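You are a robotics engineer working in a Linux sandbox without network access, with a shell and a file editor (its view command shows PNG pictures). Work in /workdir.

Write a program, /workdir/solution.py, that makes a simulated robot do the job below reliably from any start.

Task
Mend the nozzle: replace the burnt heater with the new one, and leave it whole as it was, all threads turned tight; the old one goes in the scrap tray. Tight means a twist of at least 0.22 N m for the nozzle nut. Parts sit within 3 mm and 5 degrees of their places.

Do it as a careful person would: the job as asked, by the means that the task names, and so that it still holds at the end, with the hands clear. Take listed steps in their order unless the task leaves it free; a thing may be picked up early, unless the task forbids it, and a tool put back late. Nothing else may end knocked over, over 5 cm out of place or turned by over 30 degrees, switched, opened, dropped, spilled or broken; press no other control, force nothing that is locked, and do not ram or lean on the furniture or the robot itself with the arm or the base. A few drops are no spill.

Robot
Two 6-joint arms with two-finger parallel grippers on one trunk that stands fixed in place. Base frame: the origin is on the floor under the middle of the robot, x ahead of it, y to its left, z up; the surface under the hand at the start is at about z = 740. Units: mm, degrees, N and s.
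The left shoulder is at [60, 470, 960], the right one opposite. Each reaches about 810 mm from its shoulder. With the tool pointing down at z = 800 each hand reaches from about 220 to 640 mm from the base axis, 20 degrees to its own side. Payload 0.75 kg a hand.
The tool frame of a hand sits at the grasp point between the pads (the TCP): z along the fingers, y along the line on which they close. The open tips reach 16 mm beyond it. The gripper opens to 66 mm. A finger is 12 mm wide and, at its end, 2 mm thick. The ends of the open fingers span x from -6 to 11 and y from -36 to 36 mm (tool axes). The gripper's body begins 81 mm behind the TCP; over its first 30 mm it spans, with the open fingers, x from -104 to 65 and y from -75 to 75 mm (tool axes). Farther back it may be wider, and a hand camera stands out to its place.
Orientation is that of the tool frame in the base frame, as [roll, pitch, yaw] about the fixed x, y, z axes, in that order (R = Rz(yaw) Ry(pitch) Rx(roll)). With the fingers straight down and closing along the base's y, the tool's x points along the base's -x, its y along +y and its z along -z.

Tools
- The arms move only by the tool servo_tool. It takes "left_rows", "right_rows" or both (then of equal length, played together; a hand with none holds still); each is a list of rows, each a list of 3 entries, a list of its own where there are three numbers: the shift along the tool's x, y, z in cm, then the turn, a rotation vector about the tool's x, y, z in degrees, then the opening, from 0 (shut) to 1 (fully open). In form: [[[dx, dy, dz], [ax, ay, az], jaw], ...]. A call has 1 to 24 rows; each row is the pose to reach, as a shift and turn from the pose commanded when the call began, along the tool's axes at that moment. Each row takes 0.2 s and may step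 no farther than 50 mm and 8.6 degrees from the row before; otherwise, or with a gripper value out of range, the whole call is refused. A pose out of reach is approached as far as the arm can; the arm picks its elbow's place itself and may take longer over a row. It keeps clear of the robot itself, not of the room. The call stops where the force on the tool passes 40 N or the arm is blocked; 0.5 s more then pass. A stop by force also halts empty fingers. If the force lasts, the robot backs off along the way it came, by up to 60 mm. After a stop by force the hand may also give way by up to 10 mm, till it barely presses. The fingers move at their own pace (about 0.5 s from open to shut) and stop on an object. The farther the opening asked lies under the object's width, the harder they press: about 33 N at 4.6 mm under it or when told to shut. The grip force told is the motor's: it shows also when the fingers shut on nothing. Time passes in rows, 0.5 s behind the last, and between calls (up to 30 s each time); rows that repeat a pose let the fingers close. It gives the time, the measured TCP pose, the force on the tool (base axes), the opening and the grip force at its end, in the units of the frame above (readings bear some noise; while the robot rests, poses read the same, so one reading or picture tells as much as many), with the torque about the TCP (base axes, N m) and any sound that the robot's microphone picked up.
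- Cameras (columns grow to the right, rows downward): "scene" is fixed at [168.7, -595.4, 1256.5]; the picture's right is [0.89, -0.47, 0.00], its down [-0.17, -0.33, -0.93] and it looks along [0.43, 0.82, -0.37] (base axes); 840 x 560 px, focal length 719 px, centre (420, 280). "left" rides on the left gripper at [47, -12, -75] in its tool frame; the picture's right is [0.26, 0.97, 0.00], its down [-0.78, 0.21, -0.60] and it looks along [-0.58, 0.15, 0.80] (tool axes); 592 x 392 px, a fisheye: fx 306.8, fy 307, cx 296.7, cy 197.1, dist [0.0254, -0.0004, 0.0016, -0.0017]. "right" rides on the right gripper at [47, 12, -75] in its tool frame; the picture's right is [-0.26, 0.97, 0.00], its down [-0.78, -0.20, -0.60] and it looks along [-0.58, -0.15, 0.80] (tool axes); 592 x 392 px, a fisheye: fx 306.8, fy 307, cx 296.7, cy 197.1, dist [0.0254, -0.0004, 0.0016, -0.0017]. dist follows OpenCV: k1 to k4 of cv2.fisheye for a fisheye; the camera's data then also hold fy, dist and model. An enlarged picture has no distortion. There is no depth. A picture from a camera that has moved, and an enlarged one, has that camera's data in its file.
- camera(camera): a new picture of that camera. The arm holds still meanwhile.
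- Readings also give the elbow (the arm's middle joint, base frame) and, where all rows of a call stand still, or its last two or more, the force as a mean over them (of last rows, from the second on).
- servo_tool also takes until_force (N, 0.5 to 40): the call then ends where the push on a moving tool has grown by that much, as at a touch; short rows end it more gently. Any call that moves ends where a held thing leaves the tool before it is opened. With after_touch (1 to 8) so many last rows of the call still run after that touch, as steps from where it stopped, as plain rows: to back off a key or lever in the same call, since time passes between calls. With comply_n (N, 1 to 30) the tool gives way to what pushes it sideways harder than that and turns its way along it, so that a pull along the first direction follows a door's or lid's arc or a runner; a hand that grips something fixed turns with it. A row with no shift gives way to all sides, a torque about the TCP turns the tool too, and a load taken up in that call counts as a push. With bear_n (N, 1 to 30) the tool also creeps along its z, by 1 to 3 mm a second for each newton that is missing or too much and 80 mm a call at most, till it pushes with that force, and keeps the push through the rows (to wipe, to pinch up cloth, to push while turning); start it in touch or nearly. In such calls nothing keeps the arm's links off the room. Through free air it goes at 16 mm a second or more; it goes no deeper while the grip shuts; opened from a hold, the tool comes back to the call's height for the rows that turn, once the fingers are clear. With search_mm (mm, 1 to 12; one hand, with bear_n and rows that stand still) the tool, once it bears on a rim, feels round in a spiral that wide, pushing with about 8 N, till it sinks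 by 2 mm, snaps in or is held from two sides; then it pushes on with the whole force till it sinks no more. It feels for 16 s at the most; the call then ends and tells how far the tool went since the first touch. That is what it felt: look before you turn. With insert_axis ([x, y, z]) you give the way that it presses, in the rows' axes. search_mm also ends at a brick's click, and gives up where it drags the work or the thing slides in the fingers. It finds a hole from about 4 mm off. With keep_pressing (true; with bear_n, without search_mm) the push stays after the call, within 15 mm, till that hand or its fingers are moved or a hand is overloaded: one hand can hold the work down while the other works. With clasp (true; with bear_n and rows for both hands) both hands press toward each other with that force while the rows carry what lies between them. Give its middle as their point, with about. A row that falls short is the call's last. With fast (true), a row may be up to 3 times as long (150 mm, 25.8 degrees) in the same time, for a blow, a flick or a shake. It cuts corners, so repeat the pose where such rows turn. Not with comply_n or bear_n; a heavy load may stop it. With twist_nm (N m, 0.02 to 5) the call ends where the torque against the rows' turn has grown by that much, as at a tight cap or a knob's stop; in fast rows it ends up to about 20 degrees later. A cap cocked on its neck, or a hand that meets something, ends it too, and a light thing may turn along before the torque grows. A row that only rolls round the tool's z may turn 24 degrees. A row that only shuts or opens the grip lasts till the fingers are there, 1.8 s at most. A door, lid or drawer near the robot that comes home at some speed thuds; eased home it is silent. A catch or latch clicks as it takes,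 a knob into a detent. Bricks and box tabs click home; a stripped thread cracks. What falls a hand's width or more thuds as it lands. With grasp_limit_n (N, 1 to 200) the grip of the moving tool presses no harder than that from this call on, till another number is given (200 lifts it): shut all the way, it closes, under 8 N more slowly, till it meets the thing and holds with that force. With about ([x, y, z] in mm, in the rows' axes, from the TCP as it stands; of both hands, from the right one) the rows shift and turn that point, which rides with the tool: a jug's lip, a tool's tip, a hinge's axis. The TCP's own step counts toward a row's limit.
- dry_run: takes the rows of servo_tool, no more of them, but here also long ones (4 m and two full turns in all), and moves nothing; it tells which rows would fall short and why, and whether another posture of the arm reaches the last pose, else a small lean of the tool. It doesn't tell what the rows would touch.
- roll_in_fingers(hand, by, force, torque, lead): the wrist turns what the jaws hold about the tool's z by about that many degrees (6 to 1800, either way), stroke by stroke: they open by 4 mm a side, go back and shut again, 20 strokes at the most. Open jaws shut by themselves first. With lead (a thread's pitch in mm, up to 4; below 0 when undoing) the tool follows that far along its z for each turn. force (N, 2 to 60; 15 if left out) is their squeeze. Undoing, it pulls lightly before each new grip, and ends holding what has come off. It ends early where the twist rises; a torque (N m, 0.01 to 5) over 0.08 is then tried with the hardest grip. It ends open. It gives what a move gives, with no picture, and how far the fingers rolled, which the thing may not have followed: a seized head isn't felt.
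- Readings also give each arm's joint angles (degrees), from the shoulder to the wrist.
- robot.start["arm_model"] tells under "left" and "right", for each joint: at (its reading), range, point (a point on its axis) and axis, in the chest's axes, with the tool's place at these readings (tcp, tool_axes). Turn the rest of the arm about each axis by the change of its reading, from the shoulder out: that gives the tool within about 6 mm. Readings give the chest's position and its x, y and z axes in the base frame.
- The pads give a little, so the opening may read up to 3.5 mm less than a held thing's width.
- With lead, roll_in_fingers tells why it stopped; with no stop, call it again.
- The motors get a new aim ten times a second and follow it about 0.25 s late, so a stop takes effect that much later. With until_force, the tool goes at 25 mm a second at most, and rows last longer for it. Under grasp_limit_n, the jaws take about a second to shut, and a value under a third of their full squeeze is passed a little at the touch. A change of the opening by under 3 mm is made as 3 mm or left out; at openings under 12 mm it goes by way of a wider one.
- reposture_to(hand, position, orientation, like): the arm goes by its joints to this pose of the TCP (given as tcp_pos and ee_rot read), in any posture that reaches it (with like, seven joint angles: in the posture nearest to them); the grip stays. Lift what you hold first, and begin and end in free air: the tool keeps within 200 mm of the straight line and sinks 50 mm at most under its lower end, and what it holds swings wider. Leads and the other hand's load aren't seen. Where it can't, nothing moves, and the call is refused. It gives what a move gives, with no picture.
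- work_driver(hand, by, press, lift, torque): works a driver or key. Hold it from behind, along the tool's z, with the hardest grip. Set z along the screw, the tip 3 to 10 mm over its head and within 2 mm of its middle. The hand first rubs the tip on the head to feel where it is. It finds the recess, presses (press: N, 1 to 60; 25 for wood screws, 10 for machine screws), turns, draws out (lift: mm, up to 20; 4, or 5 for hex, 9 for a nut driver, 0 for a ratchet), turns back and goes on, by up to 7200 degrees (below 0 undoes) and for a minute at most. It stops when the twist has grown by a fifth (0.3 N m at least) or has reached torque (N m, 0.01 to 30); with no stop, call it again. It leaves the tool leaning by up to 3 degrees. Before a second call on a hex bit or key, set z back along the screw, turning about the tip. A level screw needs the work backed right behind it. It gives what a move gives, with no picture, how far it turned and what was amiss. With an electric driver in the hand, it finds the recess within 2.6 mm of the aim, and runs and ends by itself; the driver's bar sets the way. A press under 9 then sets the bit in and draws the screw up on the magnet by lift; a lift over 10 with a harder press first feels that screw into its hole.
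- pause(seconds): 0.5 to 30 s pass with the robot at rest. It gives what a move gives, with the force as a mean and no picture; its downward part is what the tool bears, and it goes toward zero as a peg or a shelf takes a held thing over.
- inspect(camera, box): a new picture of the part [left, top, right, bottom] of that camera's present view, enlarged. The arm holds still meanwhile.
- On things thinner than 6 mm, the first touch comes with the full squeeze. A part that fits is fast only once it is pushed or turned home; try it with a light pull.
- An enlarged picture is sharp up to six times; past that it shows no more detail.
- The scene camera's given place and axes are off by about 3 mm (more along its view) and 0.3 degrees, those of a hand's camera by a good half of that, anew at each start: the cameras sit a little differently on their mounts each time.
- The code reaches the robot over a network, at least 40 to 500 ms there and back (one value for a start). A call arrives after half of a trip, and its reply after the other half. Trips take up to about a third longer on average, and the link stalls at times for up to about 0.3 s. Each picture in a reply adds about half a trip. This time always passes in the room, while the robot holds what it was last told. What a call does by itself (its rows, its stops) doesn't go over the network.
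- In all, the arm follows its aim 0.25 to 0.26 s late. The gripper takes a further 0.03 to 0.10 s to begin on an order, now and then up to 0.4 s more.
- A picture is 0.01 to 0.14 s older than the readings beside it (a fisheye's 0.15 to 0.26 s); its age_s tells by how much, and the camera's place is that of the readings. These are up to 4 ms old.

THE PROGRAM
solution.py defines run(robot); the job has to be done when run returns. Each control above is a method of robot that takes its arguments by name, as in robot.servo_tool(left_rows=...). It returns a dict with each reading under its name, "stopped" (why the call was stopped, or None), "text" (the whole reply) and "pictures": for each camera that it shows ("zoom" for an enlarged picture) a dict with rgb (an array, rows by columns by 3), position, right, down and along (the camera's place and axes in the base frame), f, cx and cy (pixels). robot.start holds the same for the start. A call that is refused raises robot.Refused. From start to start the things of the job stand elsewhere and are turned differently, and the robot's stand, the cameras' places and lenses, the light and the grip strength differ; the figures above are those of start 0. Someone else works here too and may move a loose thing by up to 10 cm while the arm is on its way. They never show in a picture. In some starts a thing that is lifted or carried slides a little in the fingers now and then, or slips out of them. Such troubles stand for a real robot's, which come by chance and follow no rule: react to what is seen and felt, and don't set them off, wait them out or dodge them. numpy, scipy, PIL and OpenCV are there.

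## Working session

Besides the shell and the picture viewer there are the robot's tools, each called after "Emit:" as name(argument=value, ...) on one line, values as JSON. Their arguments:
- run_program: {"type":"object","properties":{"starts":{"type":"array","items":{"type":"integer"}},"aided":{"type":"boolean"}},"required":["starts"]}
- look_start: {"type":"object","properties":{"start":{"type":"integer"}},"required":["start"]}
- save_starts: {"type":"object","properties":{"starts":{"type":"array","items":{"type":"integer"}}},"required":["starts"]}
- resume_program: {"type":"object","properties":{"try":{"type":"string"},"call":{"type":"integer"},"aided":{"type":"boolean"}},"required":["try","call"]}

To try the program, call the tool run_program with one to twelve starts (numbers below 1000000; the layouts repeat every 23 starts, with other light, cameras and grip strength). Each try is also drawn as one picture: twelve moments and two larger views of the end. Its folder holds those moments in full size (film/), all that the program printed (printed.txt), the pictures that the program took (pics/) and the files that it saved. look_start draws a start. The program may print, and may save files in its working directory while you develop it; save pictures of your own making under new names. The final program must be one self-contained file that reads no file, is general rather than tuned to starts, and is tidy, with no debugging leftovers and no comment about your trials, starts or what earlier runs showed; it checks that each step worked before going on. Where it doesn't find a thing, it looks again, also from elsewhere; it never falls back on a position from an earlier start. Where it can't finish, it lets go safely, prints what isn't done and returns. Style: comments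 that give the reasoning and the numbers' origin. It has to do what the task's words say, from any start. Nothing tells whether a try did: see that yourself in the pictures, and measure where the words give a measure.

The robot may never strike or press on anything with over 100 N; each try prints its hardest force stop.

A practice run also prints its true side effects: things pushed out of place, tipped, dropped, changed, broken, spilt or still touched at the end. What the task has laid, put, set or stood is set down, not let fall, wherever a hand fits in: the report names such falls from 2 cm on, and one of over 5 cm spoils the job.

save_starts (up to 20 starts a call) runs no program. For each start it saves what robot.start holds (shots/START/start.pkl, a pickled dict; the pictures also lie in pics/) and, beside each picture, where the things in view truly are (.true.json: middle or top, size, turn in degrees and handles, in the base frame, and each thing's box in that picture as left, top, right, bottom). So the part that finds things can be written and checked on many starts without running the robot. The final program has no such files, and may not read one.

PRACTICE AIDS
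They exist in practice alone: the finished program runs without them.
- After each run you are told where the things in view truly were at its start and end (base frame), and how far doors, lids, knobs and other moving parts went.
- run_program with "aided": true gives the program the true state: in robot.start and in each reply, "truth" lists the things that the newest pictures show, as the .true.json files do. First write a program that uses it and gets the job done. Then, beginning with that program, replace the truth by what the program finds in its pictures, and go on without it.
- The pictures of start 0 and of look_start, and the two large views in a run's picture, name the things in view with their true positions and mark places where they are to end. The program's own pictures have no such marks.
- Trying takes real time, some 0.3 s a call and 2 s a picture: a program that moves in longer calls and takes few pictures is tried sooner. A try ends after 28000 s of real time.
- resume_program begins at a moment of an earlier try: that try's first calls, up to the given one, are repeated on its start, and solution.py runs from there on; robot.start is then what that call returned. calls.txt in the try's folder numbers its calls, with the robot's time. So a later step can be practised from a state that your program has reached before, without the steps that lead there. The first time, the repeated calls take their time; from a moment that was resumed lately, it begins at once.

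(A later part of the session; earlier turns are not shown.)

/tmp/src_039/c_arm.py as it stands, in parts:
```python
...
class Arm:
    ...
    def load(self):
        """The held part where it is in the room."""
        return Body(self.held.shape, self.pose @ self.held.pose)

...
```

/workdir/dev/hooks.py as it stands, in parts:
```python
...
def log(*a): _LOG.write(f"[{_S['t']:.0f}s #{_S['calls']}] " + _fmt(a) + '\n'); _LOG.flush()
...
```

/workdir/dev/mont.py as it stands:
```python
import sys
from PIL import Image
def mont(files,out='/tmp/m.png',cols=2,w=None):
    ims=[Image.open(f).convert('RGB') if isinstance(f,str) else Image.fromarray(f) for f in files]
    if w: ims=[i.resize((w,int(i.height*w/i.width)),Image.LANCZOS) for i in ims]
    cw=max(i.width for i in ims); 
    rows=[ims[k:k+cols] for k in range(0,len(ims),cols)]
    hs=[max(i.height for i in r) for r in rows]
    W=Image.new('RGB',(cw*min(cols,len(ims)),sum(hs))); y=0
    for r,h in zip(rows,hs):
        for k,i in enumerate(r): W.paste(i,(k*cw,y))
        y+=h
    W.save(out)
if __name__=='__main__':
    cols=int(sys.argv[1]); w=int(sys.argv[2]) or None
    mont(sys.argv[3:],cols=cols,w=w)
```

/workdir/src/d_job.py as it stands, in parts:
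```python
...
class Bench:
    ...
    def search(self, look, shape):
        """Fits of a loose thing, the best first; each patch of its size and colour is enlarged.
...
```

Emit:
run_program(starts=[161,163,164,166,169,171,174,176,177,185,186,191], aided=true)

```text
start 161: the program ran to its end; ended at 2308 s after 1237 calls; force stops 0; side effects: hn heater old was dropped, not set down; picture: runs/039_start161/film.png
truly, at the start (base frame, mm): insulating ring middle [490.0, 200.0, 787.0], turned -90.0 degrees; new heater middle [617.0, 241.0, 771.0], turned 145.0 degrees; cover tube middle [490.0, 200.0, 825.0], turned -90.0 degrees; copper tip middle [490.0, 200.0, 877.0], turned -90.0 degrees; nozzle nut middle [490.0, 200.0, 872.0], turned -90.0 degrees; scrap top [560.0, -40.0, 744.0], turned -90.0 degrees; scrap tray middle [560.0, -40.0, 757.0], turned -90.0 degrees
truly, at the end (base frame, mm): insulating ring middle [490.0, 200.0, 787.0], turned -90.0 degrees; new heater middle [617.0, 241.0, 771.0], turned 145.0 degrees; cover tube middle [310.0, 124.0, 773.0], turned 71.0 degrees; copper tip middle [490.0, 200.0, 877.0], turned -90.0 degrees; nozzle nut middle [365.0, 202.0, 753.0], turned -105.0 degrees; burnt heater middle [786.0, -194.0, 755.0], turned -74.0 degrees; scrap top [559.0, -40.0, 744.0], turned -90.0 degrees
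Trying again, since injected.
Trying again, since injected.
Trying again, since the burnt heater is out of reach.
Trying again, since the burnt heater is out of reach.
Trying again, since the burnt heater is out of reach.
Trying again, since the burnt heater is out of reach.
Trying again, since the burnt heater is out of reach.
Trying again, since the burnt heater is out of reach.
Trying again, since the burnt heater is out of reach.
Trying again, since the burnt heater is out of reach.
Trying again, since the burnt heater is out of reach.
Trying again, since the burnt heater is out of reach.
Trying again, since the burnt heater is out of reach.
Trying again, since the burnt heater is out of reach.
Trying again, since the burnt heater is out of reach.
Trying again, since the burnt heater is out of reach.
Trying again, since the burnt heater is out of reach.
Trying again, since the burnt heater is out of reach.
Trying again, since the burnt heater is out of reach.
Trying again, since the burnt heater is out of reach.
Trying again, since the burnt heater is out of reach.
Stopped, since the burnt heater could not be brought to its place. Not done: put the burnt heater in the tray; fit the new heater; fit the cover; put the nut on; tighten the nut; have the tip in its seat.

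start 163: the program ran to its end; ended at 1165 s after 476 calls; force stops 0; side effects: none; picture: runs/039_start163/film.png
truly, at the start (base frame, mm): insulating ring middle [490.0, -100.0, 787.0], turned -90.0 degrees; new heater middle [553.0, 41.0, 771.0], turned 146.0 degrees; cover tube middle [490.0, -100.0, 825.0], turned -90.0 degrees; copper tip middle [490.0, -100.0, 877.0], turned -90.0 degrees; nozzle nut middle [490.0, -100.0, 872.0], turned -90.0 degrees; scrap top [560.0, -340.0, 744.0], turned -90.0 degrees; geared core middle [360.0, 280.0, 780.0], turned -81.0 degrees
truly, at the end (base frame, mm): insulating ring middle [490.0, -100.0, 787.0], turned -90.0 degrees; cover tube middle [490.0, -99.0, 825.0], turned -37.0 degrees; copper tip middle [490.0, -100.0, 877.0], turned -90.0 degrees; nozzle nut middle [490.0, -100.0, 872.0], turned -111.0 degrees; burnt heater middle [565.0, -337.0, 775.0], turned -120.0 degrees; scrap top [561.0, -340.0, 744.0], turned -90.0 degrees; geared core middle [360.0, 280.0, 780.0], turned -81.0 degrees
Trying again, since injected.
Trying again, since injected.
Done: the heater is replaced and the nut is tight.

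start 164: the program ran to its end; ended at 943 s after 399 calls; force stops 0; side effects: none; picture: runs/039_start164/film.png
truly, at the start (base frame, mm): insulating ring middle [490.0, 100.0, 787.0], turned -90.0 degrees; new heater middle [639.0, 149.0, 771.0], turned 95.0 degrees; cover tube middle [490.0, 100.0, 825.0], turned -90.0 degrees; copper tip middle [490.0, 100.0, 877.0], turned -90.0 degrees; nozzle nut middle [490.0, 100.0, 872.0], turned -90.0 degrees; scrap top [560.0, -140.0, 744.0], turned -90.0 degrees; geared core middle [360.0, 480.0, 780.0], turned -81.0 degrees; scrap tray middle [560.0, -140.0, 757.0], turned -90.0 degrees
truly, at the end (base frame, mm): insulating ring middle [490.0, 100.0, 787.0], turned -89.0 degrees; cover tube middle [491.0, 100.0, 825.0], turned -100.0 degrees; copper tip middle [490.0, 100.0, 877.0], turned -93.0 degrees; nozzle nut middle [490.0, 100.0, 872.0], turned -99.0 degrees; burnt heater middle [565.0, -138.0, 775.0], turned -128.0 degrees; scrap top [561.0, -139.0, 744.0], turned -90.0 degrees; geared core middle [360.0, 480.0, 780.0], turned -81.0 degrees
Trying again, since injected.
Trying again, since injected.
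Trying again, since injected.
Done: the heater is replaced and the nut is tight.

start 166: the program ran to its end; ended at 958 s after 393 calls; force stops 0; side effects: none; picture: runs/039_start166/film.png
truly, at the start (base frame, mm): insulating ring middle [490.0, 100.0, 787.0], turned -90.0 degrees; new heater middle [455.0, 223.0, 771.0], turned 58.0 degrees; cover tube middle [490.0, 100.0, 825.0], turned -90.0 degrees; copper tip middle [490.0, 100.0, 877.0], turned -90.0 degrees; nozzle nut middle [490.0, 100.0, 872.0], turned -90.0 degrees; scrap top [560.0, -140.0, 744.0], turned -90.0 degrees; scrap tray middle [560.0, -140.0, 757.0], turned -90.0 degrees
truly, at the end (base frame, mm): insulating ring middle [490.0, 100.0, 787.0], turned -90.0 degrees; new heater middle [490.0, 100.0, 823.0], turned 50.0 degrees; cover tube middle [491.0, 100.0, 825.0], turned -86.0 degrees; copper tip middle [490.0, 100.0, 877.0], turned -87.0 degrees; nozzle nut middle [490.0, 100.0, 872.0], turned -41.0 degrees; burnt heater middle [562.0, -135.0, 775.0], turned 64.0 degrees; scrap top [561.0, -139.0, 744.0], turned -90.0 degrees; geared core middle [360.0, 480.0, 780.0], turned -81.0 degrees
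Trying again, since injected.
Trying again, since injected.
Done: the heater is replaced and the nut is tight.

start 169: the program ran to its end; ended at 881 s after 358 calls; force stops 0; side effects: none; picture: runs/039_start169/film.png
truly, at the start (base frame, mm): insulating ring middle [490.0, -100.0, 787.0], turned -90.0 degrees; new heater middle [475.0, 112.0, 771.0], turned -154.0 degrees; cover tube middle [490.0, -100.0, 825.0], turned -90.0 degrees; copper tip middle [490.0, -100.0, 877.0], turned -90.0 degrees; nozzle nut middle [490.0, -100.0, 872.0], turned -90.0 degrees; scrap top [560.0, -340.0, 744.0], turned -90.0 degrees; geared core middle [360.0, 280.0, 780.0], turned -81.0 degrees
truly, at the end (base frame, mm): insulating ring middle [490.0, -100.0, 787.0], turned -90.0 degrees; new heater middle [490.0, -100.0, 823.0], turned 177.0 degrees; cover tube middle [489.0, -100.0, 825.0], turned -93.0 degrees; copper tip middle [490.0, -100.0, 877.0], turned -84.0 degrees; nozzle nut middle [490.0, -100.0, 872.0], turned 177.0 degrees; burnt heater middle [565.0, -339.0, 775.0], turned -118.0 degrees; scrap top [560.0, -340.0, 744.0], turned -90.0 degrees; geared core middle [360.0, 280.0, 780.0], turned -81.0 degrees
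Trying again, since injected.
Done: the heater is replaced and the nut is tight.

start 171: the program ran to its end; ended at 1502 s after 582 calls; force stops 0; side effects: none; picture: runs/039_start171/film.png
truly, at the start (base frame, mm): insulating ring middle [540.0, 150.0, 787.0], turned -90.0 degrees; new heater middle [447.0, 72.0, 771.0], turned -127.0 degrees; cover tube middle [540.0, 150.0, 825.0], turned -90.0 degrees; copper tip middle [540.0, 150.0, 877.0], turned -90.0 degrees; nozzle nut middle [540.0, 150.0, 872.0], turned -90.0 degrees; scrap top [610.0, -90.0, 744.0], turned -90.0 degrees
truly, at the end (base frame, mm): insulating ring middle [540.0, 150.0, 787.0], turned -90.0 degrees; cover tube middle [541.0, 150.0, 825.0], turned 93.0 degrees; copper tip middle [540.0, 150.0, 877.0], turned -90.0 degrees; nozzle nut middle [540.0, 150.0, 872.0], turned -97.0 degrees; burnt heater middle [616.0, -87.0, 775.0], turned 55.0 degrees; scrap top [610.0, -90.0, 744.0], turned -90.0 degrees
Trying again, since the left arm did not get there (stopped in row 22 (left hand): the held thing left the tool; the commanded pose is now the measured one).
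Trying again, since injected.
Trying again, since injected.
Trying again, since injected.
Trying again, since injected.
Done: the heater is replaced and the nut is tight.

start 174: the program ran to its end; ended at 771 s after 454 calls; force stops 0; side effects: hn heater is still touched; hn heater old was dropped, not set down; picture: runs/039_start174/film.png
truly, at the start (base frame, mm): insulating ring middle [490.0, 100.0, 787.0], turned -90.0 degrees; new heater middle [638.0, 84.0, 771.0], turned 33.0 degrees; cover tube middle [490.0, 100.0, 825.0], turned -90.0 degrees; copper tip middle [490.0, 100.0, 877.0], turned -90.0 degrees; nozzle nut middle [490.0, 100.0, 872.0], turned -90.0 degrees; scrap top [560.0, -140.0, 744.0], turned -90.0 degrees; scrap tray middle [560.0, -140.0, 757.0], turned -90.0 degrees; geared core middle [360.0, 480.0, 780.0], turned -81.0 degrees
truly, at the end (base frame, mm): insulating ring middle [490.0, 100.0, 787.0], turned -90.0 degrees; new heater middle [385.0, 287.0, 1030.0], turned 68.0 degrees; cover tube middle [328.0, 98.0, 773.0], turned -101.0 degrees; copper tip middle [490.0, 100.0, 877.0], turned -90.0 degrees; nozzle nut middle [348.0, 183.0, 753.0], turned -84.0 degrees; burnt heater middle [522.0, -106.0, 775.0], turned -124.0 degrees; scrap top [560.0, -140.0, 744.0], turned -90.0 degrees; geared core middle [360.0, 480.0, 780.0], turned -81.0 degrees; tip holder middle [570.0, 470.0, 751.0], turned -90.0 degrees
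Trying again, since injected.
Trying again, since injected.
Trying again, since injected.
Trying again, since injected.
Trying again, since there is no place to set the new heater down.
Trying again, since there is no place to set the new heater down.
Trying again, since there is no place to set the new heater down.
Trying again, since there is no place to set the new heater down.
Trying again, since there is no place to set the new heater down.
Trying again, since there is no place to set the new heater down.
Trying again, since there is no place to set the new heater down.
Trying again, since there is no place to set the new heater down.
Trying again, since there is no place to set the new heater down.
Trying again, since there is no place to set the new heater down.
Trying again, since there is no place to set the new heater down.
Trying again, since there is no place to set the new heater down.
Trying again, since there is no place to set the new heater down.
Trying again, since there is no place to set the new heater down.
Trying again, since there is no place to set the new heater down.
Trying again, since there is no place to set the new heater down.
Trying again, since there is no place to set the new heater down.
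Trying again, since there is no place to set the new heater down.
Trying again, since there is no place to set the new heater down.
Stopped, since the new heater could not be brought to its place. Not done: fit the new heater; fit the cover; put the nut on; tighten the nut; have the tip in its seat.
Trying again, since there is no place to set the new heater down.
Trying again, since there is no place to set the new heater down.
Trying again, since there is no place to set the new heater down.
Trying again, since there is no place to set the new heater down.

start 176: the program ran to its end; ended at 1904 s after 805 calls; force stops 0; side effects: none; picture: runs/039_start176/film.png
truly, at the start (base frame, mm): insulating ring middle [490.0, 100.0, 787.0], turned -90.0 degrees; new heater middle [392.0, 104.0, 771.0], turned 141.0 degrees; cover tube middle [490.0, 100.0, 825.0], turned -90.0 degrees; copper tip middle [490.0, 100.0, 877.0], turned -90.0 degrees; nozzle nut middle [490.0, 100.0, 872.0], turned -90.0 degrees; scrap top [560.0, -140.0, 744.0], turned -90.0 degrees; scrap tray middle [560.0, -140.0, 757.0], turned -90.0 degrees
truly, at the end (base frame, mm): insulating ring middle [490.0, 100.0, 787.0], turned -90.0 degrees; new heater middle [490.0, 100.0, 823.0], turned 97.0 degrees; cover tube middle [491.0, 99.0, 825.0], turned 69.0 degrees; copper tip middle [490.0, 100.0, 877.0], turned -90.0 degrees; nozzle nut middle [490.0, 100.0, 872.0], turned -105.0 degrees; burnt heater middle [566.0, -139.0, 775.0], turned -132.0 degrees; scrap top [560.0, -140.0, 744.0], turned -90.0 degrees; geared core middle [360.0, 480.0, 780.0], turned -81.0 degrees
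Trying again, since injected.
Trying again, since injected.
Trying again, since injected.
Trying again, since injected.
Done: the heater is replaced and the nut is tight.

start 177: the program ran to its end; ended at 865 s after 351 calls; force stops 0; side effects: hn cover on the floor; picture: runs/039_start177/film.png
truly, at the start (base frame, mm): insulating ring middle [490.0, 200.0, 787.0], turned -90.0 degrees; new heater middle [575.0, 250.0, 771.0], turned -12.0 degrees; cover tube middle [490.0, 200.0, 825.0], turned -90.0 degrees; copper tip middle [490.0, 200.0, 877.0], turned -90.0 degrees; nozzle nut middle [490.0, 200.0, 872.0], turned -90.0 degrees; scrap top [560.0, -40.0, 744.0], turned -90.0 degrees; scrap tray middle [560.0, -40.0, 757.0], turned -90.0 degrees; geared core middle [360.0, 580.0, 780.0], turned -81.0 degrees
truly, at the end (base frame, mm): insulating ring middle [490.0, 200.0, 787.0], turned -90.0 degrees; new heater middle [575.0, 250.0, 771.0], turned -12.0 degrees; copper tip middle [490.0, 200.0, 877.0], turned -95.0 degrees; nozzle nut middle [366.0, 202.0, 753.0], turned -98.0 degrees; burnt heater middle [490.0, 200.0, 823.0], turned -90.0 degrees; scrap top [560.0, -40.0, 744.0], turned -90.0 degrees
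Trying again, since injected.
Stopped, since the cover tube was not found. Not done: take the cover off; put the burnt heater in the tray; fit the new heater; fit the cover; put the nut on; tighten the nut; have the tip in its seat.

start 185: the program ran to its end; ended at 1817 s after 648 calls; force stops 0; side effects: none; picture: runs/039_start185/film.png
truly, at the start (base frame, mm): insulating ring middle [490.0, 100.0, 787.0], turned -90.0 degrees; new heater middle [613.0, 209.0, 771.0], turned 55.0 degrees; cover tube middle [490.0, 100.0, 825.0], turned -90.0 degrees; copper tip middle [490.0, 100.0, 877.0], turned -90.0 degrees; nozzle nut middle [490.0, 100.0, 872.0], turned -90.0 degrees; scrap top [560.0, -140.0, 744.0], turned -90.0 degrees; scrap tray middle [560.0, -140.0, 757.0], turned -90.0 degrees; geared core middle [360.0, 480.0, 780.0], turned -81.0 degrees
truly, at the end (base frame, mm): insulating ring middle [490.0, 100.0, 787.0], turned -90.0 degrees; cover tube middle [491.0, 100.0, 825.0], turned -95.0 degrees; copper tip middle [490.0, 100.0, 877.0], turned -90.0 degrees; nozzle nut middle [490.0, 100.0, 872.0], turned -102.0 degrees; burnt heater middle [565.0, -140.0, 775.0], turned 56.0 degrees; scrap top [561.0, -139.0, 744.0], turned -90.0 degrees; geared core middle [360.0, 480.0, 780.0], turned -81.0 degrees
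Trying again, since the right arm did not get there (stopped in row 13 (right hand): the held thing left the tool; the commanded pose is now the measured one).
Trying again, since the left arm did not get there (stopped in row 7 (left hand): the held thing left the tool; the commanded pose is now the measured one).
Trying again, since injected.
Trying again, since injected.
Done: the heater is replaced and the nut is tight.

start 186: the program ran to its end; ended at 2043 s after 864 calls; force stops 0; side effects: hn scrap was pushed out of place; hn heater old was dropped, not set down; picture: runs/039_start186/film.png
truly, at the start (base frame, mm): insulating ring middle [490.0, -100.0, 787.0], turned -90.0 degrees; new heater middle [553.0, 41.0, 771.0], turned 146.0 degrees; cover tube middle [490.0, -100.0, 825.0], turned -90.0 degrees; copper tip middle [490.0, -100.0, 877.0], turned -90.0 degrees; nozzle nut middle [490.0, -100.0, 872.0], turned -90.0 degrees; scrap top [560.0, -340.0, 744.0], turned -90.0 degrees; scrap tray middle [560.0, -340.0, 757.0], turned -90.0 degrees; geared core middle [360.0, 280.0, 780.0], turned -81.0 degrees
truly, at the end (base frame, mm): insulating ring middle [490.0, -100.0, 787.0], turned -90.0 degrees; new heater middle [490.0, -100.0, 823.0], turned -124.0 degrees; cover tube middle [491.0, -100.0, 825.0], turned 56.0 degrees; copper tip middle [490.0, -100.0, 877.0], turned -83.0 degrees; nozzle nut middle [490.0, -100.0, 872.0], turned -108.0 degrees; burnt heater middle [532.0, -353.0, 759.0], turned -87.0 degrees; scrap top [512.0, -381.0, 744.0], turned -87.0 degrees; geared core middle [360.0, 280.0, 780.0], turned -81.0 degrees
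Trying again, since the right arm did not get there (stopped in row 15 (right hand): the held thing left the tool; the commanded pose is now the measured one).
Trying again, since the fingers closed to 36 mm and missed the burnt heater.
Trying again, since the fingers are 0 mm apart and don't hold the burnt heater.
Trying again, since injected.
Trying again, since the right arm did not get there (stopped in row 5 (right hand): the held thing left the tool; the commanded pose is now the measured one).
Trying again, since the right arm did not get there (stopped in row 8 (right hand): the held thing left the tool; the commanded pose is now the measured one).
Trying again, since the left arm did not get there (stopped in row 6 (left hand): the held thing left the tool; the commanded pose is now the measured one).
Trying again, since injected.
Done: the heater is replaced and the nut is tight.

start 191: the program ran to its end; ended at 1321 s after 522 calls; force stops 0; side effects: none; picture: runs/039_start191/film.png
truly, at the start (base frame, mm): insulating ring middle [490.0, -150.0, 787.0], turned -90.0 degrees; new heater middle [529.0, 98.0, 771.0], turned 47.0 degrees; cover tube middle [490.0, -150.0, 825.0], turned -90.0 degrees; copper tip middle [490.0, -150.0, 877.0], turned -90.0 degrees; nozzle nut middle [490.0, -150.0, 872.0], turned -90.0 degrees; scrap top [560.0, -390.0, 744.0], turned -90.0 degrees; geared core middle [360.0, 230.0, 780.0], turned -81.0 degrees; scrap tray middle [560.0, -390.0, 757.0], turned -90.0 degrees; tip holder middle [570.0, 220.0, 751.0], turned -90.0 degrees
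truly, at the end (base frame, mm): insulating ring middle [490.0, -150.0, 787.0], turned -90.0 degrees; new heater middle [490.0, -150.0, 823.0], turned -139.0 degrees; cover tube middle [490.0, -150.0, 825.0], turned -81.0 degrees; copper tip middle [490.0, -150.0, 877.0], turned -90.0 degrees; nozzle nut middle [490.0, -150.0, 872.0], turned -114.0 degrees; burnt heater middle [562.0, -391.0, 775.0], turned -116.0 degrees; scrap top [562.0, -390.0, 744.0], turned -90.0 degrees; geared core middle [360.0, 230.0, 780.0], turned -81.0 degrees
Trying again, since injected.
Trying again, since injected.
Trying again, since injected.
Done: the heater is replaced and the nut is tight.
```

```bash
cd /workdir; grep -vE "fit f|corrected" runs/039_start186/log.txt | sed -n '/NOTE bring burnt/,/NOTE bring new/p' | cut -c1-215 | sed 's/ way .*//' | head -90
```

```text
[418s #175] NOTE bring burnt heater right tilt 15.00 from [ 489.13 -103.01  823.  ] [0. 0. 1.] to [ 559.8  -345.48  775.  ] [0. 0. 1.]
[425s #176]   follow take<take 12 at [ 475.35 -115.94  904.66] miss [-0.54  0.87 -0.22]
[433s #178]   follow settle<take 15 at [ 489.82 -102.53  833.58] miss [-0.84  0.08 -1.58]
[437s #180]   follow lift<take 5 at [ 490.83 -104.33  850.28] miss [ 0.68 -0.44  7.  ]
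[440s #181]   follow lift<take 12 at [ 490.73 -104.73  942.18] miss [ 1.01 -0.2   8.1 ]
[440s #182]   held [1.67 1.88 0.58] axis [-13.88   0.17] was [1.22 0.08 1.32] [-14.94   0.03] opening 29.00
[447s #183] STOPPED stopped in row 15 (right hand): the held thing left the tool; the commanded pose is now the measured one ['left_ft_force: [-0.1, -0.3, -0.4]', 'left_opening: 65.9', 'left_gripper_force: 0.1', 'ri
[447s #183] NOTE TROUBLE the right arm did not get there (stopped in row 15 (right hand): the held thing left the tool; the commanded pose is now the measured one)
[452s #186]   follow let_go<recover 7 at [ 543.12 -325.64 1029.48] miss [0.02 0.52 3.96]
[458s #189]   follow stand_off<look_down 10 at [ 431.11 -348.04 1040.88] miss [ 0.88  0.34 -0.88]
[468s #195]   follow stand_off<look_down 10 at [ 497.25 -473.2  1041.48] miss [-0.79 -0.86 -1.48]
[478s #198]   follow rest<use 24 at [ 201.36 -204.29 1078.68] miss [-0.92 -0.02  1.12]
[484s #200]   follow stand_off<chart 17 at [ 341.09  392.21 1039.31] miss [1.1  0.06 0.69]
[484s #201] chart 3 cells 1068
[487s #202]   follow stand_off<chart 11 at [ 353.61  225.01 1040.01] miss [-0.67  1.13 -0.01]
[487s #203] chart 4 cells 1972
[491s #204]   follow rest<use 11 at [ 201.49  203.82 1079.61] miss [-1.4   0.14  0.19]
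[496s #206]   follow stand_off<chart 17 at [ 342.53 -392.05 1041.08] miss [-0.33  0.15 -1.08]
[496s #207] chart 5 cells 3046
[500s #208]   follow stand_off<chart 11 at [ 354.53 -225.83 1040.38] miss [-0.85  0.08 -0.38]
[500s #209] chart 6 cells 3380
[503s #210]   follow stand_off<chart 7 at [ 371.33 -304.43 1041.08] miss [ 1.09  0.21 -1.08]
[503s #211] chart 7 cells 3383
[507s #212]   follow stand_off<chart 14 at [ 325.4   -80.47 1040.08] miss [-0.05  0.02 -0.08]
[507s #213] chart 8 cells 3325
[507s #213] NOTE bring burnt heater right tilt 90.00 from [ 545.66 -460.97  762.26] [-0.98  0.13 -0.17] to [ 325.15 -300.52  755.15] [0. 1. 0.]
[536s #216]   follow take<take 51 at [ 528.46 -489.21  841.78] miss [-0.24  1.19 -0.84]
[540s #218]   follow take<take 4 at [ 541.26 -482.6   815.28] miss [-0.55 -0.23 -0.91]
[547s #220]   follow settle<take 17 at [ 547.64 -469.4   772.08] miss [-0.88  1.19 -0.76]
[549s #221]   follow settle<take 1 at [ 547.34 -469.2   771.18] miss [0.3  0.99 0.9 ]
[555s #222] NOTE TROUBLE the fingers closed to 36 mm and missed the burnt heater
[560s #225]   follow let_go<recover 7 at [ 556.26 -494.01  840.88] miss [ 0.79 -0.14  1.26]
[577s #229]   follow stand_off<look_down 64 at [ 471.18 -405.66 1039.88] miss [1.13 0.12 0.12]
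[584s #233]   follow stand_off<look_down 6 at [ 465.15 -479.5  1041.78] miss [-0.35 -0.8  -1.78]
[593s #236]   follow rest<use 23 at [ 201.76 -205.79 1080.08] miss [ 0.21  1.04 -0.28]
[599s #238]   follow stand_off<chart 17 at [ 342.11  393.02 1039.61] miss [ 0.33 -0.96  0.39]
[599s #239] chart 9 cells 1055
[602s #240]   follow stand_off<chart 11 at [ 353.44  227.41 1041.21] miss [ 1.   -0.61 -1.21]
[602s #241] chart 10 cells 1968
[606s #242]   follow rest<use 11 at [ 201.1   204.82 1080.61] miss [-0.33  0.   -0.81]
[611s #244]   follow stand_off<chart 17 at [ 342.93 -392.95 1041.28] miss [-0.48  1.12 -1.28]
[611s #245] chart 11 cells 3052
[615s #246]   follow stand_off<chart 11 at [ 353.03 -226.03 1040.98] miss [ 0.43 -0.72 -0.98]
[615s #247] chart 12 cells 3272
[618s #248]   follow stand_off<chart 7 at [ 372.33 -303.33 1042.48] miss [-0.31 -0.29 -2.48]
[618s #249] chart 13 cells 3292
[622s #250]   follow stand_off<chart 15 at [ 317.6   -74.67 1040.88] miss [-1.04 -0.4  -0.88]
[622s #251] chart 14 cells 3226
[624s #252]   follow travel<stand_off 1 at [ 325.8   -79.87 1040.78] miss [-0.77  0.01 -0.78]
[624s #253] chart 15 cells 3205
[624s #253] NOTE bring burnt heater right tilt 90.00 from [ 539.77 -459.15  754.9 ] [1.   0.04 0.06] to [ 400.15 -300.52  755.15] [-0.87  0.5   0.  ]
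[636s #255]   follow take<take 32 at [ 535.74 -460.79  841.38] miss [-0.84  1.44 -1.62]
[640s #257]   follow take<take 2 at [ 534.34 -461.59  827.88] miss [-0.75 -1.16 -0.92]
[644s #259]   follow settle<take 9 at [ 535.14 -463.39  783.28] miss [-0.17  0.81 -0.52]
[653s #261]   follow lift<take 5 at [ 534.44 -462.19  803.88] miss [ 0.68 -1.51  3.1 ]
[655s #262]   follow lift<take 3 at [ 534.74 -464.29  826.28] miss [0.41 0.59 1.7 ]
[655s #262] NOTE TROUBLE the fingers are 0 mm apart and don't hold the burnt heater
[660s #265]   follow let_go<recover 7 at [ 530.84 -464.59  900.68] miss [ 0.   -0.1   1.38]
[665s #267]   follow stand_off<look_down 14 at [ 543.63 -447.39 1040.68] miss [ 0.33  0.21 -0.9 ]
[673s #271]   follow stand_off<look_down 9 at [ 451.52 -356.64 1040.38] miss [ 0.18 -0.83 -0.38]
[677s #273]   follow stand_off<chart 7 at [ 371.23 -303.93 1042.68] miss [ 0.95 -0.28 -2.68]
[677s #274] chart 16 cells 1991
[682s #275]   follow stand_off<chart 15 at [ 316.69  -74.57 1040.88] miss [-0.63 -1.2  -0.88]
[682s #276] chart 17 cells 3059
[683s #277]   follow travel<stand_off 1 at [ 326.1   -80.67 1041.08] miss [-0.28  0.71 -1.08]
[683s #278] chart 18 cells 3083
[683s #278] NOTE bring new heater left tilt 25.00 from [548.41  33.01 772.7 ] [-0. -0.  1.] to [350.15 -25.52 771.  ] [0. 0. 1.]
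```

```bash
cd /workdir; grep -vE "fit f|corrected" runs/039_start174/log.txt | sed -n '/NOTE bring new/,$p' | cut -c1-215 | sed 's/ way .*//' | head -40; ls runs/039_start174/c*.pkl | head -20
```

```text
[467s #207] NOTE bring new heater left tilt 45.00 from [639.67  79.93 770.62] [ 0. -0.  1.] to [427.86 244.79 771.  ] [0. 0. 1.]
[471s #208]   follow rest<use 16 at [ 200.62 -204.43 1081.5 ] miss [-0.41 -0.47 -1.5 ]
[480s #211]   follow take<take 33 at [617.27 128.64 833.22] miss [-0.13 -1.44 -0.48]
[483s #213]   follow take<take 2 at [629.07 121.04 821.02] miss [ 0.54 -1.66  1.  ]
[489s #215]   follow settle<take 11 at [643.25  87.23 784.02] miss [ 1.39 -0.56  1.17]
[491s #216]   follow settle<take 5 at [644.64  84.93 788.52] miss [-0.59  0.41 -2.55]
[492s #217]   follow settle<take 4 at [645.95  87.13 787.82] miss [-0.73 -1.99 -3.18]
[494s #218]   follow settle<take 4 at [644.85  86.03 783.62] miss [-0.6  -0.86  0.26]
[498s #220]   follow lift<take 5 at [641.84  86.83 793.92] miss [ 3.08  0.59 13.4 ]
[499s #221] NOTE INJECT drop new heater [147.22  -8.34  15.55]
[502s #223] NOTE TROUBLE injected
[505s #225]   follow recover<bring 8 at [640.14  87.33 831.42] miss [ 1.83 -0.95 11.1 ]
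[513s #227]   follow stand_off<chart 30 at [ 376.67  276.64 1039.42] miss [ 0.28 -0.43  0.58]
[513s #228] chart 11 cells 1754
[515s #229]   follow travel<stand_off 4 at [ 350.59  299.84 1038.42] miss [0.29 0.41 1.58]
[515s #230] chart 12 cells 1968
[517s #231]   follow travel<stand_off 3 at [ 373.72  298.65 1038.02] miss [1.35 0.54 1.98]
[517s #232] chart 13 cells 2020
[519s #233]   follow travel<stand_off 4 at [ 400.9   274.74 1040.62] miss [-0.02 -0.14 -0.62]
[519s #234] chart 14 cells 2309
[519s #234] NOTE TROUBLE there is no place to set the new heater down
[522s #236]   follow recover<bring 8 at [ 402.8   274.24 1084.02] miss [-1.5 -0.4  1.7]
[524s #237]   follow stand_off<chart 6 at [ 377.08  277.34 1040.72] miss [ 0.31 -1.23 -0.72]
[524s #238] chart 15 cells 2283
[526s #239]   follow travel<stand_off 4 at [ 351.59  301.24 1038.82] miss [ 0.13 -1.3   1.18]
[526s #240] chart 16 cells 2272
[528s #241]   follow travel<stand_off 3 at [ 374.52  299.15 1038.82] miss [ 0.89 -0.28  1.18]
[528s #242] chart 17 cells 2250
[530s #243]   follow travel<stand_off 4 at [ 400.5   275.04 1038.32] miss [ 0.47 -0.2   1.68]
[530s #244] chart 18 cells 2251
[530s #244] NOTE TROUBLE there is no place to set the new heater down
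[534s #246]   follow recover<bring 8 at [ 401.9   275.34 1083.52] miss [-0.47 -0.38 -0.  ]
[536s #247]   follow stand_off<chart 5 at [ 377.47  276.34 1040.02] miss [-0.56 -0.59 -0.02]
[536s #248] chart 19 cells 2246
[538s #249]   follow travel<stand_off 4 at [ 352.09  299.34 1038.92] miss [-1.26  0.09  1.08]
[538s #250] chart 20 cells 2236
[540s #251]   follow travel<stand_off 3 at [ 375.62  298.35 1038.72] miss [-0.46 -0.1   1.28]
[540s #252] chart 21 cells 2240
[542s #253]   follow travel<stand_off 4 at [ 400.6   275.64 1039.72] miss [ 0.68 -0.77  0.28]
[542s #254] chart 22 cells 2236
runs/039_start174/c001.pkl
runs/039_start174/c002.pkl
runs/039_start174/c003.pkl
runs/039_start174/c004.pkl
runs/039_start174/c005.pkl
runs/039_start174/c006.pkl
runs/039_start174/c007.pkl
runs/039_start174/c008.pkl
runs/039_start174/c009.pkl
runs/039_start174/c010.pkl
runs/039_start174/c011.pkl
runs/039_start174/c012.pkl
runs/039_start174/c013.pkl
runs/039_start174/c014.pkl
runs/039_start174/c015.pkl
runs/039_start174/c016.pkl
runs/039_start174/c017.pkl
runs/039_start174/c018.pkl
runs/039_start174/c019.pkl
runs/039_start174/c020.pkl
```

```bash
cd /workdir; p=runs/039_start174; python3 - <<'EOF'
import pickle, cv2, numpy as np
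ims = []
for k in (11, 12, 14):
    c = pickle.load(open(f'/workdir/runs/039_start174/c{k:03d}.pkl', 'rb'))
    rgb = cv2.imdecode(c['rgb'], 1); b = cv2.imdecode(c['blind'], 0)
    rgb[b > 0] = (rgb[b > 0] * 0.6 + np.array([0, 0, 90])).astype(np.uint8)
    cv2.imwrite(f'/tmp/c{k}.png', rgb[..., ::-1])
EOF
grep -E "#(21[4-9]|22[0-9]|23[0-9]|25[5-9]|26[0-9]|27[0-3])\] fit" runs/039_start186/log.txt | cut -c1-150
```

```text
[536s #217] fit f076 sight<examine burnt heater 0.52 [ 579.6  -463.56  760.33] axis [-56.79   1.84] share 1.00
[540s #219] fit f077 sight<examine burnt heater 0.53 [ 576.46 -463.41  758.86] axis [-56.95  -2.54] share 1.00
[577s #231] fit f078 sight<search burnt heater 0.43 [ 509.49 -462.65  754.18] axis [57.25  2.2 ] share 1.00
[577s #232] fit f079 sight<examine burnt heater 0.58 [ 506.67 -461.64  761.52] axis [57.24  2.31] share 1.00
[584s #234] fit f080 sight<examine burnt heater 0.67 [ 508.85 -460.51  753.11] axis [57.14  2.52] share 1.00
[636s #256] fit f081 sight<examine burnt heater 0.52 [ 504.33 -463.25  764.13] axis [57.26  1.03] share 1.00
[640s #258] fit f082 sight<examine burnt heater 0.54 [ 504.58 -463.43  771.04] axis [57.18  1.61] share 1.00
[665s #269] fit f083 sight<search burnt heater 0.54 [ 509.85 -352.36  755.12] axis [57.14  4.22] share 1.00
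[665s #270] fit f084 sight<examine burnt heater 0.63 [ 500.94 -354.33  760.59] axis [57.16  4.  ] share 1.00
[673s #272] fit f085 sight<examine burnt heater 0.57 [ 500.44 -352.92  762.33] axis [57.18  3.52] share 1.00
```

View /workdir/runs/039_start186/film.png

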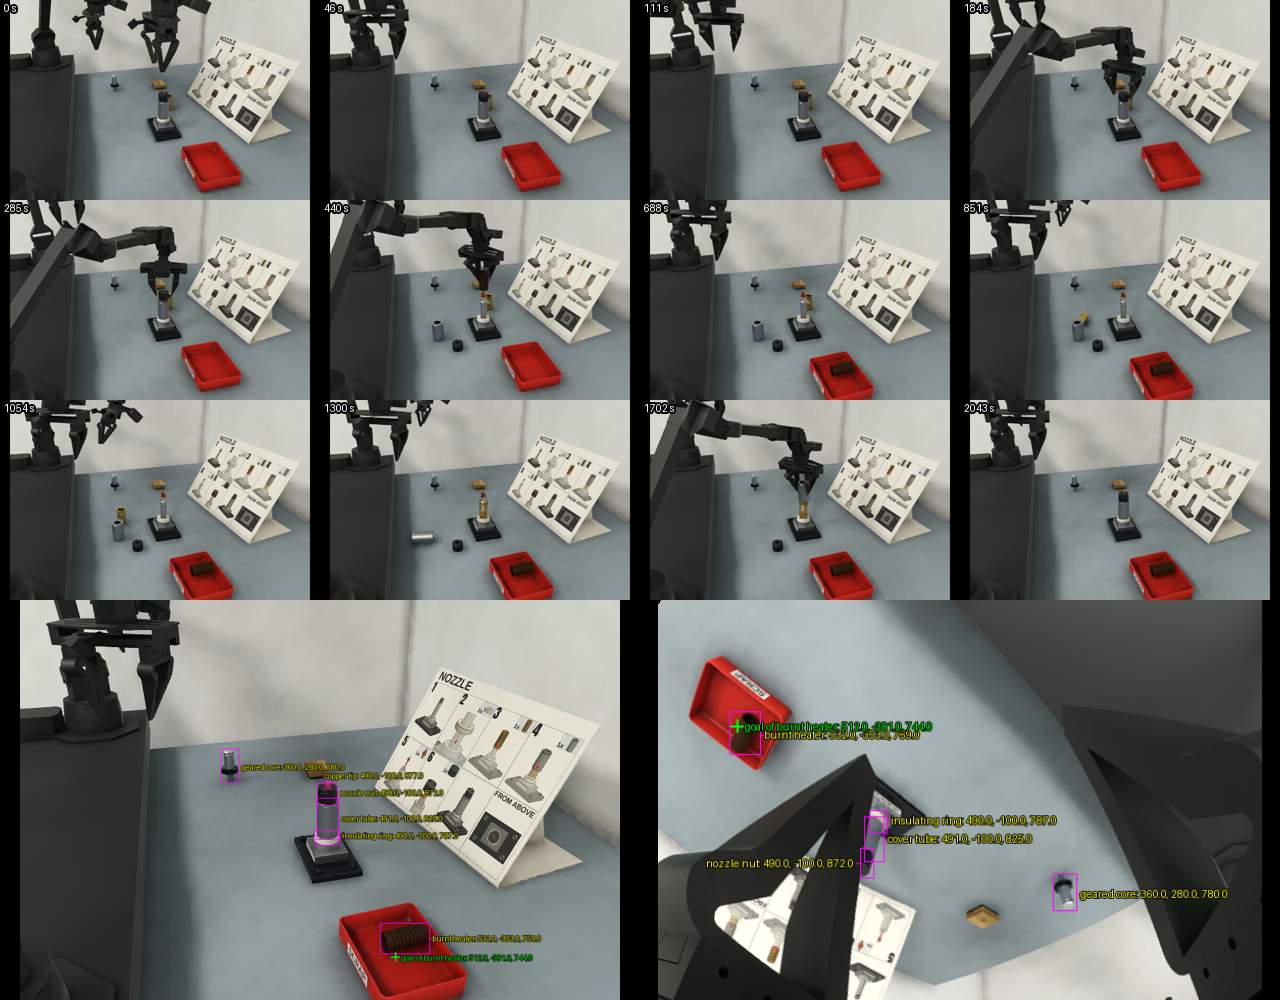

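```bash
cd /workdir; sed -n 180,190p runs/039_start186/calls.txt; python3 dev/mont.py 3 590 /tmp/c11.png /tmp/c12.png /tmp/c14.png runs/039_start186/f076.jpg runs/039_start186/f080.jpg runs/039_start186/f082.jpg; cat > solution.py <<'EOF'
def run(robot):
    robot.pause(seconds=3)
    robot.camera(camera="scene")
EOF
```

```text
180 436.6 s servo_tool
181 440.0 s servo_tool
182 440.2 s inspect
183 447.0 s servo_tool
184 447.8 s servo_tool
185 449.7 s servo_tool
186 452.2 s servo_tool
187 453.8 s servo_tool
188 454.7 s reposture_to
189 457.8 s servo_tool
190 458.0 s camera
```

Emit:
resume_program(try="039_start186", call=187, aided=true)

```text
start 186: the program ran to its end; ended at 458 s after 2 calls; force stops 0; side effects: hn scrap was pushed out of place; hn heater old was dropped, not set down; picture: runs/040_start186/film.png
truly, at the start (base frame, mm): insulating ring middle [490.0, -100.0, 787.0], turned -90.0 degrees; new heater middle [553.0, 41.0, 771.0], turned 146.0 degrees; cover tube middle [490.0, -100.0, 825.0], turned -90.0 degrees; copper tip middle [490.0, -100.0, 877.0], turned -90.0 degrees; nozzle nut middle [490.0, -100.0, 872.0], turned -90.0 degrees; scrap top [560.0, -340.0, 744.0], turned -90.0 degrees; scrap tray middle [560.0, -340.0, 757.0], turned -90.0 degrees; geared core middle [360.0, 280.0, 780.0], turned -81.0 degrees
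truly, at the end (base frame, mm): insulating ring middle [490.0, -100.0, 787.0], turned -90.0 degrees; new heater middle [553.0, 41.0, 771.0], turned 146.0 degrees; cover tube middle [326.0, -118.0, 773.0], turned -81.0 degrees; copper tip middle [490.0, -100.0, 877.0], turned -90.0 degrees; nozzle nut middle [379.0, -190.0, 753.0], turned -95.0 degrees; burnt heater middle [536.0, -463.0, 759.0], turned 82.0 degrees; scrap top [516.0, -406.0, 744.0], turned -89.0 degrees; scrap tray middle [516.0, -406.0, 757.0], turned -89.0 degrees; geared core middle [360.0, 280.0, 780.0], turned -81.0 degrees; leaflet middle [802.0, -41.0, 873.0], turned -81.0 degrees
```

View /tmp/m.png

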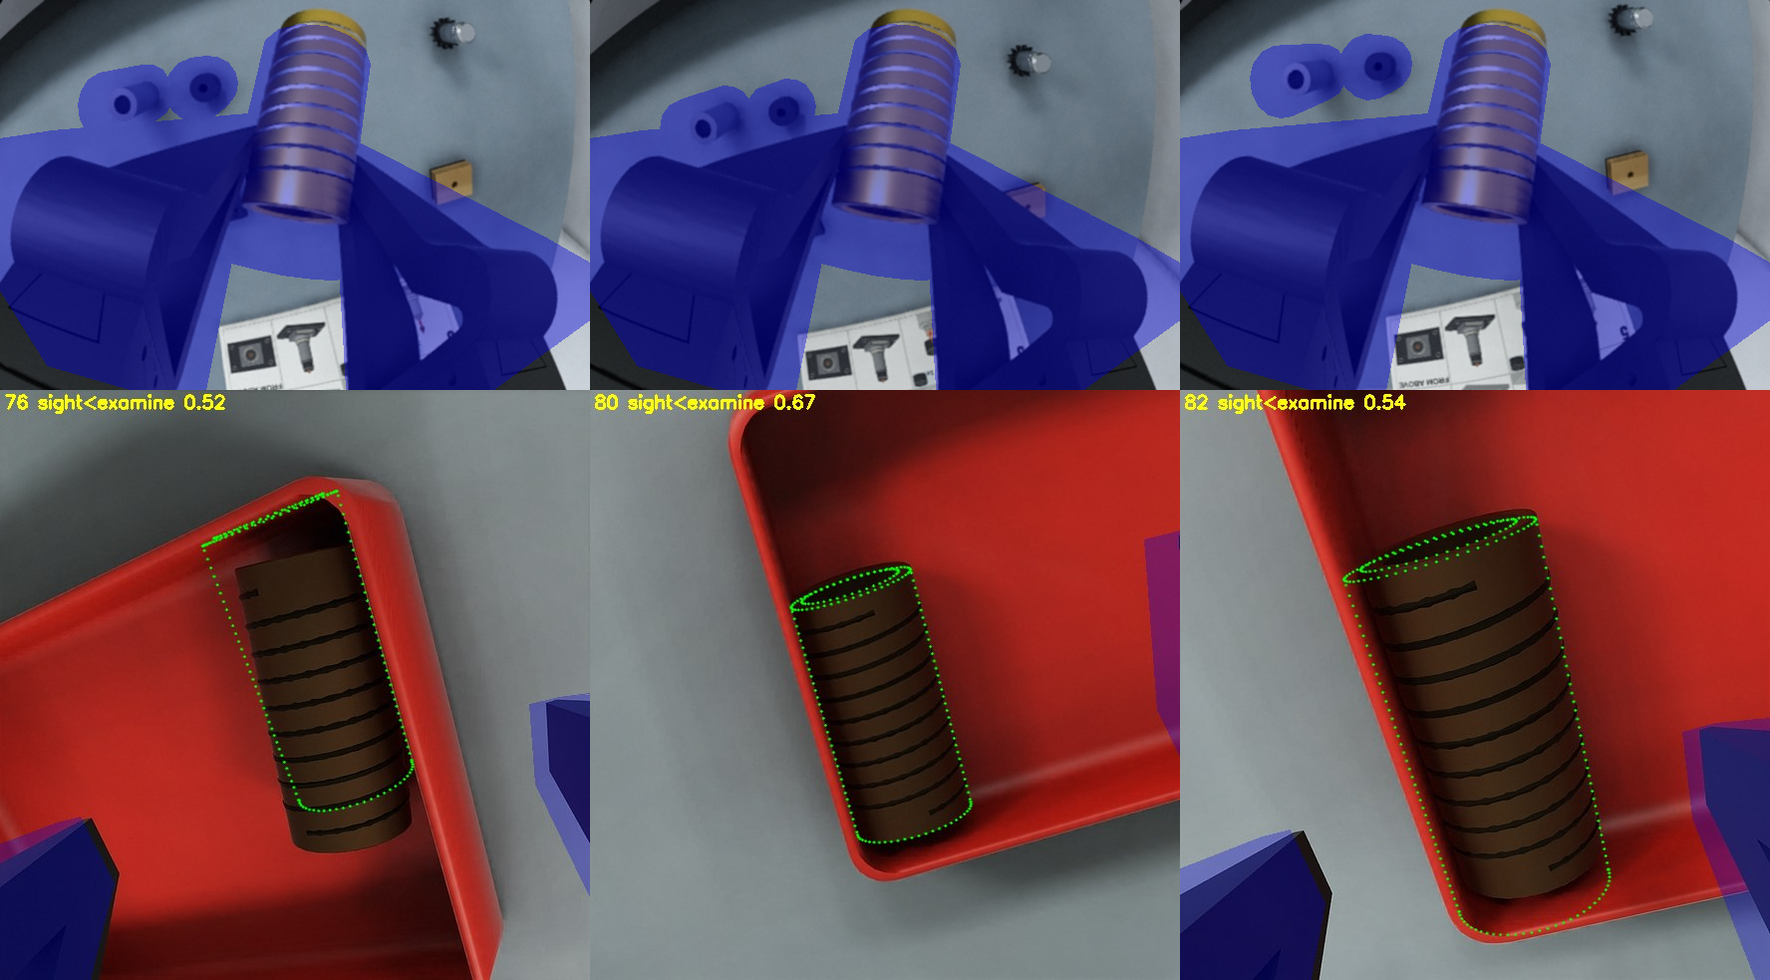

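```bash
cd /workdir; python3 - <<'EOF'
import glob, re, numpy as np
rows = []
for f in sorted(glob.glob('runs/0[23]*/log.txt')):
    L = open(f).read().split('\n')
    for i, l in enumerate(L):
        if 'NOTE bring burnt' in l and re.search(r'775\.\s*\] \[0\. 0\. 1\.\]$', l):
            seq = []
            for p in L[i + 1:i + 60]:
                if 'NOTE' in p: break
                m = re.search(r'follow (stand<bring|press<<genexpr>|press\S*) \d+ at \[([^\]]*)\] miss \[([^\]]*)\]', p)
                if m: seq.append((m.group(1), float(m.group(2).split()[2]), float(m.group(3).split()[2])))
            if len(seq) > 2: rows.append((seq[0][1], seq[0][2], seq[-1][1], f[5:18]))
a = np.array([r[:3] for r in rows]); print(len(a)); print('hover z', np.percentile(a[:, 0], [0, 5, 50, 95, 100])); print('miss', np.percentile(a[:, 1], [0, 5, 50, 95, 100])); print('true height at hover', np.percentile(a[:, 0] - a[:, 2], [0, 5, 50, 95, 100]))
EOF
```

```text
73
hover z [833.1   833.92  837.03  841.354 852.61 ]
miss [0.59  0.956 2.44  4.658 6.37 ]
true height at hover [41.4  44.64 51.8  54.38 55.4 ]
```

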